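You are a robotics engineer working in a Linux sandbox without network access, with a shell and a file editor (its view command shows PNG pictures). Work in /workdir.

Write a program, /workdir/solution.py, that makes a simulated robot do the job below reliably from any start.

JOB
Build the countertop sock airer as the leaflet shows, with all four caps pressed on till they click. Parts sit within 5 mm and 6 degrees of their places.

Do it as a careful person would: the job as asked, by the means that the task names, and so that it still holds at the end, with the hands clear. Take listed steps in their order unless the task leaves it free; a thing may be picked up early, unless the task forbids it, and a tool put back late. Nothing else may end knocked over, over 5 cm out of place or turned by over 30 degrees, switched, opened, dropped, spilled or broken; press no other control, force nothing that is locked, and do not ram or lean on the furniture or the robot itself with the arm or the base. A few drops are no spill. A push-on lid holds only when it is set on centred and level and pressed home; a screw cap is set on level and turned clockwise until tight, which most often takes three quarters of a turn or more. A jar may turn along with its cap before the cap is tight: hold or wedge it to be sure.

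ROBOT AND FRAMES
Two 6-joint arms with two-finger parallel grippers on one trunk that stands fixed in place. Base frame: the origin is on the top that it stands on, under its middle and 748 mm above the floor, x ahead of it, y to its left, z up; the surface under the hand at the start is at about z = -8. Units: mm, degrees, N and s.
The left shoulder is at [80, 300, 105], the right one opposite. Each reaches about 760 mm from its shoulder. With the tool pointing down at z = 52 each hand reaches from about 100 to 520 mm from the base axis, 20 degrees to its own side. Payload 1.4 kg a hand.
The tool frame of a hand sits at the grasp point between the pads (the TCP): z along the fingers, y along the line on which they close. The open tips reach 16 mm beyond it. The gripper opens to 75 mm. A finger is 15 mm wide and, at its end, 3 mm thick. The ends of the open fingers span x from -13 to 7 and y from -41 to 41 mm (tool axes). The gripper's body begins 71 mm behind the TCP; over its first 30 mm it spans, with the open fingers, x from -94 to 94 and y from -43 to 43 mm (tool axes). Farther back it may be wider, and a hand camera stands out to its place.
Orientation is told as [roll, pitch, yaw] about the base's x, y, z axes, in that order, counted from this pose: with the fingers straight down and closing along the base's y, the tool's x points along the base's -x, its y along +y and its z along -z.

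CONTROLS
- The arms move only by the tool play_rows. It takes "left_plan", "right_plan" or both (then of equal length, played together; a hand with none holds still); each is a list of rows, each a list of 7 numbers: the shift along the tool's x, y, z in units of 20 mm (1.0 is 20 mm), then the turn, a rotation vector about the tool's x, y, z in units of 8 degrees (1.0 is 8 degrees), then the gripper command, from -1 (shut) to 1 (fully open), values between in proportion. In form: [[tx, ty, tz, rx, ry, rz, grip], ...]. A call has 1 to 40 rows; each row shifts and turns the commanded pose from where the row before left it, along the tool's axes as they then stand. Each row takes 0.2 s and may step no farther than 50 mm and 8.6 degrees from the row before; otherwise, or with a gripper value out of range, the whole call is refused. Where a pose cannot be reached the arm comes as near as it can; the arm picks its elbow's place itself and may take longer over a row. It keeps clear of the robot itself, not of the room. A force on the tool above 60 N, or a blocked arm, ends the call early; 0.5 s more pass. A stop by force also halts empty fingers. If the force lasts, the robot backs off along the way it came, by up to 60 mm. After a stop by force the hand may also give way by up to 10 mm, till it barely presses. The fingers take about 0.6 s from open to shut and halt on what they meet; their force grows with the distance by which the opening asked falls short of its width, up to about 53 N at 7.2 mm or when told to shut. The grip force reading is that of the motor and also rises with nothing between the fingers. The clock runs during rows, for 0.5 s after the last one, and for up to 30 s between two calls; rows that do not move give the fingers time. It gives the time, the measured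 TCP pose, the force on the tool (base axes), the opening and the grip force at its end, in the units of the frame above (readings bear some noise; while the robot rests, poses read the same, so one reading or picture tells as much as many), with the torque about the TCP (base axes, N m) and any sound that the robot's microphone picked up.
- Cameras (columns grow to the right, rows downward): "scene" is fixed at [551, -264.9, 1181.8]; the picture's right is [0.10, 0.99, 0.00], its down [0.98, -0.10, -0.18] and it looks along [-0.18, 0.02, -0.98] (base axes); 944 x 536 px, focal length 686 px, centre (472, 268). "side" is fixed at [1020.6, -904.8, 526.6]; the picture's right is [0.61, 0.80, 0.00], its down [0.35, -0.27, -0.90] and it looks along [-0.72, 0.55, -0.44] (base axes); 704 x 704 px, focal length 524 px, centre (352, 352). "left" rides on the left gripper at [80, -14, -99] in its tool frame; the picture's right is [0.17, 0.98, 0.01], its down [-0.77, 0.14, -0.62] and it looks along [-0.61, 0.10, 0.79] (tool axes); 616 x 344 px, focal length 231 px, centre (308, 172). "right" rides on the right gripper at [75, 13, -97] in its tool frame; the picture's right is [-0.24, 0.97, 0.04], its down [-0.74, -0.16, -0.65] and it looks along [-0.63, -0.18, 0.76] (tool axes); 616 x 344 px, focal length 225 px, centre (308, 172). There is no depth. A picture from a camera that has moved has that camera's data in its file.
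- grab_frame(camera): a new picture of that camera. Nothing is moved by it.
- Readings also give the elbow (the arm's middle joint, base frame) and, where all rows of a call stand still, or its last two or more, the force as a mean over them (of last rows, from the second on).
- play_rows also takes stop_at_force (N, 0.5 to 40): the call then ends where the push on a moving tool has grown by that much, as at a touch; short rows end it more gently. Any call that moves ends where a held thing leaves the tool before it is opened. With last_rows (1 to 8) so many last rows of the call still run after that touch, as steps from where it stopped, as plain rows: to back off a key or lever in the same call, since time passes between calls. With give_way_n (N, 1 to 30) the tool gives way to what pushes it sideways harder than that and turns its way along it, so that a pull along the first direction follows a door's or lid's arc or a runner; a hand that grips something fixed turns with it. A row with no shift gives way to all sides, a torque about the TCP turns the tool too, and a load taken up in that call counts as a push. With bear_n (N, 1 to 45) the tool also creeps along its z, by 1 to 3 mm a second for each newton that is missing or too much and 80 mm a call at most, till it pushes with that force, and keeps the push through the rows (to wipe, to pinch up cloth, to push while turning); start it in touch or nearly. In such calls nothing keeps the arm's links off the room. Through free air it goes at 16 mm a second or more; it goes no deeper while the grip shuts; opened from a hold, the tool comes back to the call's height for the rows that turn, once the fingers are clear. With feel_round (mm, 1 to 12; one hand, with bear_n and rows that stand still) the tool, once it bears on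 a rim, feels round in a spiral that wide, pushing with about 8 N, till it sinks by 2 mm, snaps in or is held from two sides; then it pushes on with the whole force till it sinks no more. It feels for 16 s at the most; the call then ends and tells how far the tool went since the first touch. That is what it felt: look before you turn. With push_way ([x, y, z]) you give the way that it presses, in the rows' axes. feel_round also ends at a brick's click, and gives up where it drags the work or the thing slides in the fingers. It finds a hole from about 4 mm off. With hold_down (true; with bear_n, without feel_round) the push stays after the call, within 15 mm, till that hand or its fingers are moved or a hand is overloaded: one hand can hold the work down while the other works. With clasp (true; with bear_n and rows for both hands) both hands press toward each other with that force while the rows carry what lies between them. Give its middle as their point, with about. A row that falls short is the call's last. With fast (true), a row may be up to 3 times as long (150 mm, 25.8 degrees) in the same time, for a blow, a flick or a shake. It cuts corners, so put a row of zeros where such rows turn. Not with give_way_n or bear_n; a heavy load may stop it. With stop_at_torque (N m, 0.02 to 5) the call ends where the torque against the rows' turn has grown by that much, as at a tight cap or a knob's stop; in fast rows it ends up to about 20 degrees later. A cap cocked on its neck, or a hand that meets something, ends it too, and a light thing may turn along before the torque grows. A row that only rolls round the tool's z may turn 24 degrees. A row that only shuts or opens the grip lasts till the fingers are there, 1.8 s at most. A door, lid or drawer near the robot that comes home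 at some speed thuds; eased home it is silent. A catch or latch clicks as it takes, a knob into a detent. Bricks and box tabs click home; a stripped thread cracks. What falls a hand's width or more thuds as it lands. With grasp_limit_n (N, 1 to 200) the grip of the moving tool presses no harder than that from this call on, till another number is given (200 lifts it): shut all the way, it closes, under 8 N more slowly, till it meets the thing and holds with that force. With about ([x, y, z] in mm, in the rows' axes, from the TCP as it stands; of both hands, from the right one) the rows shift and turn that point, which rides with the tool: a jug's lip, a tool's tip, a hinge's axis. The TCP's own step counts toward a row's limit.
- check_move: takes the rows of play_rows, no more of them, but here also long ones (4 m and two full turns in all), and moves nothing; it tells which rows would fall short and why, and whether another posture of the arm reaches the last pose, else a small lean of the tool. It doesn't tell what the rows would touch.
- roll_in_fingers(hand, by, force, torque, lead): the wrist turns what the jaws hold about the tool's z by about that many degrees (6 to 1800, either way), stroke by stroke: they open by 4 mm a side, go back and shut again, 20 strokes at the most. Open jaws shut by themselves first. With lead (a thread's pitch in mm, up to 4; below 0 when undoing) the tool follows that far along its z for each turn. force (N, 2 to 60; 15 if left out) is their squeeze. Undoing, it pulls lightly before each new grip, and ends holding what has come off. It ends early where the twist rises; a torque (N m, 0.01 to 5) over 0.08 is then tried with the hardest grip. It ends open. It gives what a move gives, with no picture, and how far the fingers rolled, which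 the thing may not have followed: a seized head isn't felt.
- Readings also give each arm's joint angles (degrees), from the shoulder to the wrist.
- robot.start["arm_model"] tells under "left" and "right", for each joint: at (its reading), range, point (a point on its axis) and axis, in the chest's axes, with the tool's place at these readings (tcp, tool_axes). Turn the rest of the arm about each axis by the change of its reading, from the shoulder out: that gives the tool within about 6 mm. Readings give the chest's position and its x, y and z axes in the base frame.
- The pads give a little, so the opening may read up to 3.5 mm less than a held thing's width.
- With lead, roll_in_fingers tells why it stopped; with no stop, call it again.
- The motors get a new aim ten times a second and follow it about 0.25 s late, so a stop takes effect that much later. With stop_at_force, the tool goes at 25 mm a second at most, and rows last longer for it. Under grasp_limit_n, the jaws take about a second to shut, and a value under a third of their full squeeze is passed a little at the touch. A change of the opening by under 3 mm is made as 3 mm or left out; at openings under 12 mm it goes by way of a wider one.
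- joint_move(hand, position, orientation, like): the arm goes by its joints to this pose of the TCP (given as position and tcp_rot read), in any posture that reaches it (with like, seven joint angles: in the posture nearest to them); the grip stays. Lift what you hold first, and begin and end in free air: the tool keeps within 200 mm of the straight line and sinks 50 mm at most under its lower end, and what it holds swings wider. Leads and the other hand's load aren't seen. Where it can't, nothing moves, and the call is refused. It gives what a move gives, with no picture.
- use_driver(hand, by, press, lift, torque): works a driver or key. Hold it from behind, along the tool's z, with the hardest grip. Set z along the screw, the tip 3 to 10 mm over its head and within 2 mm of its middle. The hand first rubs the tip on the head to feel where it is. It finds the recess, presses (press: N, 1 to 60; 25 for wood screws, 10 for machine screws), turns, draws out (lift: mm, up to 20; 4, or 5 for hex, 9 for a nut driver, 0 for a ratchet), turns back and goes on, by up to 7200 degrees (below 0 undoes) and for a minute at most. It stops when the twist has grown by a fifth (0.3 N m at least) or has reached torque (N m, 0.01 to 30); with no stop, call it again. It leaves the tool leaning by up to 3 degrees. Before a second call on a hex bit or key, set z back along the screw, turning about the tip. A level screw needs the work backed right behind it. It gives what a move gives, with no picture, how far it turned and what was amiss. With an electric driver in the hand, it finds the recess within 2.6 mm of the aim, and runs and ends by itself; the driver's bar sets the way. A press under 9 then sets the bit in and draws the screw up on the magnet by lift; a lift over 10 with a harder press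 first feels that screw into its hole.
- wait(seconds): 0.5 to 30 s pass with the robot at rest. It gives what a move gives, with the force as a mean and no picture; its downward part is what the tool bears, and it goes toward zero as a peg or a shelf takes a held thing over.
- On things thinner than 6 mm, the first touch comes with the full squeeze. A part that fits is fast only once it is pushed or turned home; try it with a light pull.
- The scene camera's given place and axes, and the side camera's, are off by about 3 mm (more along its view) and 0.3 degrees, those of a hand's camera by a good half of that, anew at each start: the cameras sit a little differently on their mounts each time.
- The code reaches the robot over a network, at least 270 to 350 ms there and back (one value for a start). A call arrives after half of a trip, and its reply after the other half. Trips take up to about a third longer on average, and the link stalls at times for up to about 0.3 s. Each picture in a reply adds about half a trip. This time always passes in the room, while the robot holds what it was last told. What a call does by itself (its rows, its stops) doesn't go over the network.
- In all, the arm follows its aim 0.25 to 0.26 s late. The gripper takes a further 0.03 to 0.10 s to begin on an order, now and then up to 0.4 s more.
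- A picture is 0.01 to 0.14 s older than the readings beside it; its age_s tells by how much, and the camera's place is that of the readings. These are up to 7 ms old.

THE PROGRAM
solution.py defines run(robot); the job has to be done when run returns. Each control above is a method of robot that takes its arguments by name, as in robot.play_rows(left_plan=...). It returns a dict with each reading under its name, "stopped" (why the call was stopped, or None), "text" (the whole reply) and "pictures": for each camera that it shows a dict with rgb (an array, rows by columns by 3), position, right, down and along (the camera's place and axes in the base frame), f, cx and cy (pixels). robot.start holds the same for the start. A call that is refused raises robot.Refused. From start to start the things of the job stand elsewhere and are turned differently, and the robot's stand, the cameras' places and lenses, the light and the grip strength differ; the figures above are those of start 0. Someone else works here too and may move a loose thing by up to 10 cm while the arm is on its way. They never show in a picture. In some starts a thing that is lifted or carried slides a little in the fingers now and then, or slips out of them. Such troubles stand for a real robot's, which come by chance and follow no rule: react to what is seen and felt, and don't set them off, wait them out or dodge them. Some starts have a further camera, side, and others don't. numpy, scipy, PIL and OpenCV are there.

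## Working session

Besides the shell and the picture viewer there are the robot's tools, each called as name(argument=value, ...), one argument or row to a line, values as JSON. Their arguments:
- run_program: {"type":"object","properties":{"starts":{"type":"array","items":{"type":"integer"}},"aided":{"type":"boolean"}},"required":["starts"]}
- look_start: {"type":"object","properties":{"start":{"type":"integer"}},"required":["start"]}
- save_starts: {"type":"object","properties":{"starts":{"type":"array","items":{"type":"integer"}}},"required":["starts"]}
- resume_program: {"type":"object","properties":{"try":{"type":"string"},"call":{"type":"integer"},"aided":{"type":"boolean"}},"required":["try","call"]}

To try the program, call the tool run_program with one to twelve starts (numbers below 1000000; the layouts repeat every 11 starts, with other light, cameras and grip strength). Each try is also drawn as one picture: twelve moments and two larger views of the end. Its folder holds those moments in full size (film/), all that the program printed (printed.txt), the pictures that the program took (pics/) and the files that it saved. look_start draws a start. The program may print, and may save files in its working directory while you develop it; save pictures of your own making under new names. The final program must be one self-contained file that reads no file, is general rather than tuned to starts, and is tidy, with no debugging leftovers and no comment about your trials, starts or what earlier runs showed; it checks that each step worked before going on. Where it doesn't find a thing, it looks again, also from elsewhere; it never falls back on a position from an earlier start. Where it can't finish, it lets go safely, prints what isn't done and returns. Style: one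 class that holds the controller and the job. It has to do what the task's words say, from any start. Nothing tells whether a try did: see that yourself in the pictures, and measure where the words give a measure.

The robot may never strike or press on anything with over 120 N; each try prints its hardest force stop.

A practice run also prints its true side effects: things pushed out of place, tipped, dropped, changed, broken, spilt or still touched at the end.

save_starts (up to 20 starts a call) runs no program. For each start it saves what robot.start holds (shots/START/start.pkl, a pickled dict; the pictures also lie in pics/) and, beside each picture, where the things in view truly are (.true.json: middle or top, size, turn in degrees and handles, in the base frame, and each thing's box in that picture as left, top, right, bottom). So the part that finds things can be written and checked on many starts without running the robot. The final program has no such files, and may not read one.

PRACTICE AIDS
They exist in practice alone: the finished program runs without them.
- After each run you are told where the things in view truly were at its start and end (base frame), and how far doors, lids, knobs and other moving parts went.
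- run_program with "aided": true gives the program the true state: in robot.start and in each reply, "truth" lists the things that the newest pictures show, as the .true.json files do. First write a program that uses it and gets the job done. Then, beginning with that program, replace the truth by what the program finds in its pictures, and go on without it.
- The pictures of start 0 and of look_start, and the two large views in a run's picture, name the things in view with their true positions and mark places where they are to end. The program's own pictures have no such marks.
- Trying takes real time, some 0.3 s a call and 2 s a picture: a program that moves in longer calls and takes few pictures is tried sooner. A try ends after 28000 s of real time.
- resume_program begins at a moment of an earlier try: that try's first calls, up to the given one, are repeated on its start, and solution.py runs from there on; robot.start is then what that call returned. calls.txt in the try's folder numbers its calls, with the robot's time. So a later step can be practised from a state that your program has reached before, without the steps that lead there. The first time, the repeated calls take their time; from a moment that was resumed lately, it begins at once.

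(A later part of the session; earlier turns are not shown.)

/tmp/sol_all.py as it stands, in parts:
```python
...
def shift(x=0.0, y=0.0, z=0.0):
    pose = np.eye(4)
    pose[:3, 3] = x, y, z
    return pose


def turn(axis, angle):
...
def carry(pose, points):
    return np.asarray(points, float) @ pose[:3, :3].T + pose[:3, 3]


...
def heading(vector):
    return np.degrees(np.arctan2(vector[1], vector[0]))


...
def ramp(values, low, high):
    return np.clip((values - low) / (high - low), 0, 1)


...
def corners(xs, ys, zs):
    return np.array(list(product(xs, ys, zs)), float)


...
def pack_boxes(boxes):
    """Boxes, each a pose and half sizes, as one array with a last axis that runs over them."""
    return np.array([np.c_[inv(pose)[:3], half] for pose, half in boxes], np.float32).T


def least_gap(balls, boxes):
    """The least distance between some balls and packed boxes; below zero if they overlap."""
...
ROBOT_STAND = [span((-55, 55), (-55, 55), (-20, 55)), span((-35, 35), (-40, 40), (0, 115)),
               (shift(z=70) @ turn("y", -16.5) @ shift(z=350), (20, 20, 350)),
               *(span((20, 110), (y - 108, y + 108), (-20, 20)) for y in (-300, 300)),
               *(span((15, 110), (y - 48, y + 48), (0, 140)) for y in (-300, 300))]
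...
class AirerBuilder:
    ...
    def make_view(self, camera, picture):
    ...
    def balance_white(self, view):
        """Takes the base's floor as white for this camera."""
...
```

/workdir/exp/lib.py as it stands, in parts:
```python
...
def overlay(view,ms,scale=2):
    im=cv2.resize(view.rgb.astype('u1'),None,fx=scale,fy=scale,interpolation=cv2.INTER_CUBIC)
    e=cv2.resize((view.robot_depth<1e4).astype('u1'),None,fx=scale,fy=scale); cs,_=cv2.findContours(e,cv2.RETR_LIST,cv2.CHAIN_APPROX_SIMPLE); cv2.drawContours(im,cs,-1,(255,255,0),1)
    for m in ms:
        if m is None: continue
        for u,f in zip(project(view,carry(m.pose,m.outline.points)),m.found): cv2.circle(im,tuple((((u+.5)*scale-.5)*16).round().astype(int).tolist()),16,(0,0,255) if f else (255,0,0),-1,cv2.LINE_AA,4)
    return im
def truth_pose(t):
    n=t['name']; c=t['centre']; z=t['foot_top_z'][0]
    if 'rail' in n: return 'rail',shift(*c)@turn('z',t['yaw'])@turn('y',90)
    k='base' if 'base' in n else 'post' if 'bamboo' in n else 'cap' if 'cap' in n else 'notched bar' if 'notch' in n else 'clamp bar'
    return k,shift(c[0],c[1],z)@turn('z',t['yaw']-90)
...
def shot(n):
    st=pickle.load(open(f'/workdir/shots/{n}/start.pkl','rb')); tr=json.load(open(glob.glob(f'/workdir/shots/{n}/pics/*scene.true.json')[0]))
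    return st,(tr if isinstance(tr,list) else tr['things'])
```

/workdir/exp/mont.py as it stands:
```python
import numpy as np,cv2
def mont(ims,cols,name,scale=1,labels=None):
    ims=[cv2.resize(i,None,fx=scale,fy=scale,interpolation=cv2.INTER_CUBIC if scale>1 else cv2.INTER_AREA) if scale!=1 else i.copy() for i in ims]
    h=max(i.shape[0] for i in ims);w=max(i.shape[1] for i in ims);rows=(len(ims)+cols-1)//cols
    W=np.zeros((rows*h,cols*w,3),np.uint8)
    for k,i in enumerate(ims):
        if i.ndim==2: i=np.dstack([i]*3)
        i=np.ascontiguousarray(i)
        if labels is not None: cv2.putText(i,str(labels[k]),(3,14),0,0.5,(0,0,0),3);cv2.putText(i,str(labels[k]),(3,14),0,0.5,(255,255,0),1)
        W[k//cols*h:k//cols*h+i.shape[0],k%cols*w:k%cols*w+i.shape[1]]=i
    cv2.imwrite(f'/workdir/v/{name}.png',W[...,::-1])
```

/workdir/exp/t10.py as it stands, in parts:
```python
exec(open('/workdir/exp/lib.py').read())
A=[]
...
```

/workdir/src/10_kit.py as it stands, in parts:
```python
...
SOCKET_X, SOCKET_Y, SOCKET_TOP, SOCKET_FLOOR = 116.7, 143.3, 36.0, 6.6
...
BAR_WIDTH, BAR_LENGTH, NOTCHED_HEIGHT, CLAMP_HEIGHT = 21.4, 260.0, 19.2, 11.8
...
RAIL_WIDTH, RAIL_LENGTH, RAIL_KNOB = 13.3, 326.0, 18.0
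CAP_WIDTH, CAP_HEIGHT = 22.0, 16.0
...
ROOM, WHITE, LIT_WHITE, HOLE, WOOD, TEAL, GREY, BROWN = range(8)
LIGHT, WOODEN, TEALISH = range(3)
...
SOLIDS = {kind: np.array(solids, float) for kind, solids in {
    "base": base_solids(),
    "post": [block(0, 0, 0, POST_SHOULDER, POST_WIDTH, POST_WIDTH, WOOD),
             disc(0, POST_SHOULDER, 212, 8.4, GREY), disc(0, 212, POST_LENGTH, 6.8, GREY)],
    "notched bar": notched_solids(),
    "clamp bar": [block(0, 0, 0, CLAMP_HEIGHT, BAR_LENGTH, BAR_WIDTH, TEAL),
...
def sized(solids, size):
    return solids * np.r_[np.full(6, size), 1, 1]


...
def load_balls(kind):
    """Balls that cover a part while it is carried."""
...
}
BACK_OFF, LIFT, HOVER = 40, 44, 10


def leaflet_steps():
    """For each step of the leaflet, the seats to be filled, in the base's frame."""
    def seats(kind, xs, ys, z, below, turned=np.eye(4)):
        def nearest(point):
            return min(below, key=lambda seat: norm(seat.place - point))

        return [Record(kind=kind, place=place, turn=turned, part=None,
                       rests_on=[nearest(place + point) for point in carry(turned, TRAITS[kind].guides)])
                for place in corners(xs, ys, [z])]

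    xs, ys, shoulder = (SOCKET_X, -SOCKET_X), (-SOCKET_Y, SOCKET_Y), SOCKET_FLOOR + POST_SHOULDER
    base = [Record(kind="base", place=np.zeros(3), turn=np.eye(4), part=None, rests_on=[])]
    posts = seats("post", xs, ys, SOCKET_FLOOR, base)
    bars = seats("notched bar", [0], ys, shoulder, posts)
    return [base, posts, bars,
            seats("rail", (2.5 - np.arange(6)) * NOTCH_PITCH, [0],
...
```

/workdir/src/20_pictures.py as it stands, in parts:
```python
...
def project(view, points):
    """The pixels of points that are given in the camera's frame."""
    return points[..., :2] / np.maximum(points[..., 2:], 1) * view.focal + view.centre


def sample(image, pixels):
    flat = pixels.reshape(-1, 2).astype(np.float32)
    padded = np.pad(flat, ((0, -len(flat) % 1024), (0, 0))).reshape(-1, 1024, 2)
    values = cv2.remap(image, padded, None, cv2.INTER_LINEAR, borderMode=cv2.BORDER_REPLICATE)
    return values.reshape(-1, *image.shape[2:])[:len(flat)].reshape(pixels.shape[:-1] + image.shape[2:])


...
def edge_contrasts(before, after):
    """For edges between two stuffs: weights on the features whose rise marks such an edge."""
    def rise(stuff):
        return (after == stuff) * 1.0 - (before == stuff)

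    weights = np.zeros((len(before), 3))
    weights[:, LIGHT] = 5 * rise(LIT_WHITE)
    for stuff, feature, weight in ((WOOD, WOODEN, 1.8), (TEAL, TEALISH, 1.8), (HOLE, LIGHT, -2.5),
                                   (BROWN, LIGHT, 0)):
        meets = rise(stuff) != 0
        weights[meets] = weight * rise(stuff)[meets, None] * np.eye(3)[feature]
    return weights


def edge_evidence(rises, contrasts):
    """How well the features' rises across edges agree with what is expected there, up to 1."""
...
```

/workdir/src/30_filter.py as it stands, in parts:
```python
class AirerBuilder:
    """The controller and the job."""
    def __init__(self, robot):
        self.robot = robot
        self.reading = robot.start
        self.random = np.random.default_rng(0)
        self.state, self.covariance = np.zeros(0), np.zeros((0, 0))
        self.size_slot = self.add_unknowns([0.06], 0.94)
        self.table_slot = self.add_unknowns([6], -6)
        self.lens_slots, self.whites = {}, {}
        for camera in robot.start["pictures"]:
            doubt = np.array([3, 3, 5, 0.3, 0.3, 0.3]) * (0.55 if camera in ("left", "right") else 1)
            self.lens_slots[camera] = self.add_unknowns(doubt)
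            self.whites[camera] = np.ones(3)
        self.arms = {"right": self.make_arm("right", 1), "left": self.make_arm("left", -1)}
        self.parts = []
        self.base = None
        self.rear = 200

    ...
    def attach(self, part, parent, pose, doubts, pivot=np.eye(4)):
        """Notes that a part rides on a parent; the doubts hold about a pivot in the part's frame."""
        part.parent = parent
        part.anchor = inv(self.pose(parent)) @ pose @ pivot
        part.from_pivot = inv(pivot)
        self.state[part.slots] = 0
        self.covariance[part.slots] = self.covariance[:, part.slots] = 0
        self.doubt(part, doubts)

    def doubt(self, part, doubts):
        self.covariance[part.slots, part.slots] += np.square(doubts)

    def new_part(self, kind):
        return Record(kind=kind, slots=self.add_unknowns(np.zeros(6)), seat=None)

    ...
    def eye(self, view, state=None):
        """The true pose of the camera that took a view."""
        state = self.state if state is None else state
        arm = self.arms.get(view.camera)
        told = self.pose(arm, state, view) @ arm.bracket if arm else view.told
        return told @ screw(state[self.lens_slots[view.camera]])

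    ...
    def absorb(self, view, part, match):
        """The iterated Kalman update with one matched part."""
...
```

```bash
cd /workdir && cat >> src/20_pictures.py <<'E'

# ---------------------------------------------------------------------------- maps of the table

CELL = 3
TABLE_GRID = np.mgrid[-90:660:CELL, -990:480:CELL, :1].reshape(3, -1, 1470 // CELL).transpose(1, 2, 0)


def shifted(plane, offset):
    """A map of the table as it is found at an offset (mm) from each place."""
    move = np.float32([[1, 0, -offset[1] / CELL], [0, 1, -offset[0] / CELL]])
    return cv2.warpAffine(plane, move, plane.shape[::-1], borderMode=cv2.BORDER_REPLICATE)


def stands_out(plane, ways, inner, outer):
    """By how much a map is higher at the inner distance than at the outer one, in all these ways."""
    return np.min([shifted(plane, inner * way) - shifted(plane, outer * way) for way in ways], axis=0)


def compass(count):
    return np.array([turn("z", 360 * k / count)[:3, 0] for k in range(count)])


def likeness_maps(kind, plane, shown, size):
    """For each way a part could be turned, a map of how much the table looks like it."""
    lie = LIES[kind]
    if kind == "base":
        holes = ramp(stands_out(-plane, compass(8), 2, 11), 0, 0.5) * shown
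        holes = cv2.dilate(holes, np.ones((3, 3)))
        for angle, size in product(np.arange(-30, 31, 1.5), np.arange(0.82, 1.1, 0.02)):
            sockets = carry(turn("z", angle), corners((-SOCKET_X, SOCKET_X), (-SOCKET_Y, SOCKET_Y), [0]))
            yield angle, sum(shifted(holes, socket * size) for socket in sockets) / 4
    elif kind == "cap":
        yield 0, ramp(np.mean([stands_out(plane, [way, -way], 5, 17) for way in compass(12)], 0), 0, 1) * shown
    else:
        for angle in range(-90, 90, 3):
            along, across, _ = turn("z", angle)[:3, :3].T
            ridge = stands_out(plane, [across, -across], lie.width * size / 2 - 6, lie.width * size / 2 + 6)
            ridge = ramp(ridge, 0, 0.25 if lie.feature == LIGHT else 0.7) * shown
            end = along * lie.length * size / 2
            yield angle, (sum(shifted(ridge, share * end) for share in np.linspace(-0.97, 0.97, 20)) / 20
                          - sum(shifted(ridge, side * (end + 8 * along)) for side in (-1, 1)) / 8)

E
cat > src/40_find.py <<'E'

    # ------------------------------------------------------------------------ finding

    def guesses(self, view, kind):
        """The places on the table that look most like a kind of part."""
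        lie = LIES[kind]
        seen = carry(inv(self.eye(view)), TABLE_GRID + (self.table + lie.level * self.size) * Z)
        pixels = project(view, seen).clip(-9, 9999)
        shown = np.float32((seen[..., 2] > 20) & (seen[..., 2] < sample(view.robot_depth, pixels.round())))
        plane = sample(view.features[..., lie.feature], pixels)
        scores, angles = np.zeros((2, *plane.shape))
        for angle, score in likeness_maps(kind, plane, shown, self.size):
            angles[score > scores] = angle
            scores = np.maximum(score, scores)
        for _ in range(14):
            cell = np.unravel_index(scores.argmax(), scores.shape)
            if scores[cell] < 0.3:
                break
            place = shift(*TABLE_GRID[cell] + self.table * Z) @ turn("z", angles[cell])
            yield Record(score=scores[cell], view=view, pose=place @ lie.pose)
            scores[(np.abs(carry(inv(place), TABLE_GRID)[..., :2]) < [lie.length / 2 + 8, 18]).all(2)] = 0

    def part_boxes(self, part):
        pose = self.pose(part)
        return [(pose @ shift(*solid[:3]), solid[3:6])
                for solid in sized(SOLIDS[part.kind], self.size) if solid[7] != HOLE]

    def find(self, kind, views):
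        """Looks in some views for the lost parts of a kind."""
        wanted = [part for part in self.lost if part.kind == kind]
        guesses = [guess for view in views if wanted for guess in self.guesses(view, kind)]
        for guess in sorted(guesses, key=lambda guess: -guess.score):
            core = carry(guess.pose, load_balls(kind)[:, :3] * self.size)
            taken = pack_boxes(ROBOT_STAND + [box for part in self.parts for box in self.part_boxes(part)])
            if not wanted or least_gap(np.c_[core, 0 * core[:, 0]], taken) < 2:
                continue
            self.attach(wanted[0], None, guess.pose, LIES[kind].doubts)
            self.stir(wanted[0], 2)
            match = self.match(guess.view, wanted[0])
            if match and match.support > 0.55:
                self.absorb(guess.view, wanted[0], match)
                self.lost = [part for part in self.lost if part is not wanted[0]]
                self.parts.append(wanted.pop(0))
E
python - <<'E'
p='src/10_kit.py'; s=open(p).read()
s=s.replace('BACK_OFF, LIFT, HOVER = 40, 44, 10\n','''BACK_OFF, LIFT, HOVER = 40, 44, 10


def lying(feature, length, width, level, doubts, pose=np.eye(4)):
    return Record(feature=feature, length=length, width=width, level=level, doubts=doubts, pose=pose)


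# How each kind shows from above when it lies loose, and how freely it lies.
FLAT = 1.5, 1.5, 0, 0, 0, 0.7
LIES = {
    "base": lying(LIGHT, 100, 100, SOCKET_TOP, (1.2, 1.2, 0, 0, 0, 0.4)),
    "holder": lying(WOODEN, 212, 42, 22, (2.5, 2, 0, 0, 0, 1.5)),
    "notched bar": lying(WOODEN, BAR_LENGTH, BAR_WIDTH, 11, FLAT),
    "clamp bar": lying(TEALISH, BAR_LENGTH, BAR_WIDTH, 7, FLAT),
    "rail": lying(LIGHT, 312, RAIL_WIDTH, 18, (1.5, 1.5, 2, 0.7, 0.2, 0), shift(z=16) @ turn("y", 90)),
    "cap": lying(TEALISH, CAP_WIDTH, CAP_WIDTH, 9, (1.5, 1.5, 0, 0, 0, 0)),
}
''')
open(p,'w').write(s)
p='src/30_filter.py'; s=open(p).read()
s=s.replace('''        self.doubt(part, doubts)

    def doubt(self, part, doubts):
        self.covariance[part.slots, part.slots] += np.square(doubts)
''','''        part.doubts = np.array(doubts, float)
        self.stir(part)

    def stir(self, part, factor=1.0):
        """Notes that a part may have moved a little."""
        self.covariance[part.slots, part.slots] += np.square(factor * part.doubts)
''').replace("        self.parts = []\n","        self.parts, self.lost = [], []\n")
open(p,'w').write(s)
p='src/20_pictures.py'; s=open(p).read()
s=s.replace('''((WOOD, WOODEN, 1.8), (TEAL, TEALISH, 1.8), (HOLE, LIGHT, -2.5),
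                                   (BROWN, LIGHT, 0)):''','''((WOOD, WOODEN, 1.8), (BROWN, WOODEN, 2.2),
                                   (TEAL, TEALISH, 1.8), (HOLE, LIGHT, -2.5)):''').replace('''    return weights


def edge_evidence''','''    weights[rise(WOOD) * rise(BROWN) != 0] = 0
    return weights


def edge_evidence''')
open(p,'w').write(s)
E
cat > exp/t11.py <<'E'
exec(open('/workdir/exp/lib.py').read())
ims=[];L=[]
for n in eval(sys.argv[1]):
    st,tr=shot(n); t0=time.time()
    b=AirerBuilder(Record(start=st)); v=b.make_view('scene',st['pictures']['scene']); msg=[]
    b.lost=[b.new_part(k) for k,c in (('base',1),('holder',1),('notched bar',2),('clamp bar',2),('rail',6),('cap',4)) for _ in range(c)]; b.base=b.lost[0]
    b.find('base',[v])
    if not b.parts:
        msg.append('NOBASE'); b.state[0]=tr[0]['size'][0]/328; b.attach(b.base,None,truth_pose(tr[0])[1],FLAT); b.parts.append(b.lost.pop(0))
    b.balance_white(v)
    for k in list(LIES)[1:]: b.find(k,[v])
    T=[truth_pose(t) for t in tr]; Q=np.array([P[:3,3] for k,P in T if k=='post']); T.append(('holder',shift(*Q.mean(0))@turn('z',heading(Q[0]-Q[-1]))))
    for k,P in T:
        c=[b.pose(p) for p in b.parts if p.kind==k]
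        if k=='post' or not c: continue
        d=min(norm((C-P)[:2,3]) for C in c)
        if d>20: msg.append('%s off %.0f'%(k,d))
    print(n,'%.1fs'%(time.time()-t0),'size %.3f'%(b.size-tr[0]['size'][0]/328),[p.kind for p in b.lost],msg)
    if (b.lost or msg) and len(ims)<6: ims.append(overlay(v,[b.match(v,p) for p in b.parts],1)); L.append(str(n))
if ims: mont(ims,2,sys.argv[2],1,L)
E
export OMP_NUM_THREADS=1; (python exp/t11.py "range(0,26)" m0 > /tmp/a.txt & python exp/t11.py "range(26,51)" m1 > /tmp/b.txt; wait); cat /tmp/a.txt /tmp/b.txt
```

```text
0 5.3s size 0.005 ['holder'] []
1 5.1s size -0.004 ['holder'] []
2 5.1s size 0.003 ['holder'] []
3 5.9s size 0.008 ['holder'] ['base off 20', 'notched bar off 22', 'clamp bar off 24', 'notched bar off 24', 'clamp bar off 25', 'cap off 21']
4 5.1s size 0.005 ['holder', 'clamp bar'] ['clamp bar off 122']
5 5.1s size -0.008 ['clamp bar', 'clamp bar'] ['notched bar off 376', 'notched bar off 268', 'holder off 158']
6 5.2s size 0.002 ['holder'] []
7 6.2s size 0.004 ['holder'] ['NOBASE']
8 5.3s size -0.000 ['holder'] []
9 6.8s size 0.195 ['notched bar', 'clamp bar', 'clamp bar', 'rail', 'rail', 'rail', 'cap', 'cap', 'cap'] ['NOBASE', 'notched bar off 117', 'rail off 69', 'rail off 54', 'rail off 57', 'rail off 41', 'rail off 52', 'rail off 26', 'cap off 774']
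10 6.4s size 0.003 ['holder'] ['NOBASE']
11 5.1s size -0.004 ['holder'] ['cap off 75']
12 5.3s size 0.002 ['holder'] ['notched bar off 163']
13 5.4s size -0.002 ['holder'] ['cap off 89']
14 6.3s size 0.005 ['holder'] ['NOBASE']
15 5.6s size 0.002 ['holder'] []
16 6.0s size 0.006 ['holder'] []
17 5.1s size 0.002 ['holder'] []
18 5.8s size 0.002 ['holder'] []
19 5.5s size -0.016 ['holder'] []
20 6.0s size 0.001 [] ['NOBASE']
21 5.4s size -0.003 ['holder'] []
22 5.1s size 0.001 ['holder'] []
23 5.4s size 0.002 ['holder'] []
24 5.0s size -0.008 ['holder'] []
25 3.9s size -0.002 ['holder'] ['notched bar off 38']
26 6.1s size 0.006 ['holder', 'clamp bar'] ['clamp bar off 116']
27 5.1s size 0.004 ['holder'] ['rail off 42']
28 5.1s size -0.001 ['holder'] []
29 6.2s size -0.002 ['holder'] ['NOBASE']
30 6.2s size 0.003 [] []
31 5.3s size -0.000 ['holder'] []
32 5.7s size 0.001 ['holder'] []
33 5.2s size 0.003 ['holder'] []
34 5.3s size 0.005 ['holder'] []
35 6.3s size -0.003 ['holder'] ['NOBASE', 'cap off 87']
36 6.3s size 0.003 ['holder'] []
37 5.4s size 0.003 ['holder', 'clamp bar'] ['notched bar off 136', 'clamp bar off 121']
38 5.5s size -0.025 ['holder'] ['notched bar off 98']
39 5.2s size 0.002 ['holder'] []
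40 5.7s size 0.007 ['holder'] ['rail off 22', 'rail off 21', 'rail off 21']
41 5.1s size 0.006 ['holder'] []
42 6.4s size -0.005 [] ['NOBASE']
43 5.2s size -0.008 ['holder'] []
44 5.1s size 0.003 ['holder'] []
45 5.9s size 0.005 ['holder'] []
46 5.2s size -0.005 ['holder'] []
47 5.6s size 0.009 ['holder', 'cap'] ['notched bar off 82', 'cap off 87']
48 5.7s size 0.006 ['holder'] []
49 5.3s size 0.006 ['holder'] []
50 5.3s size 0.004 ['holder'] []
```

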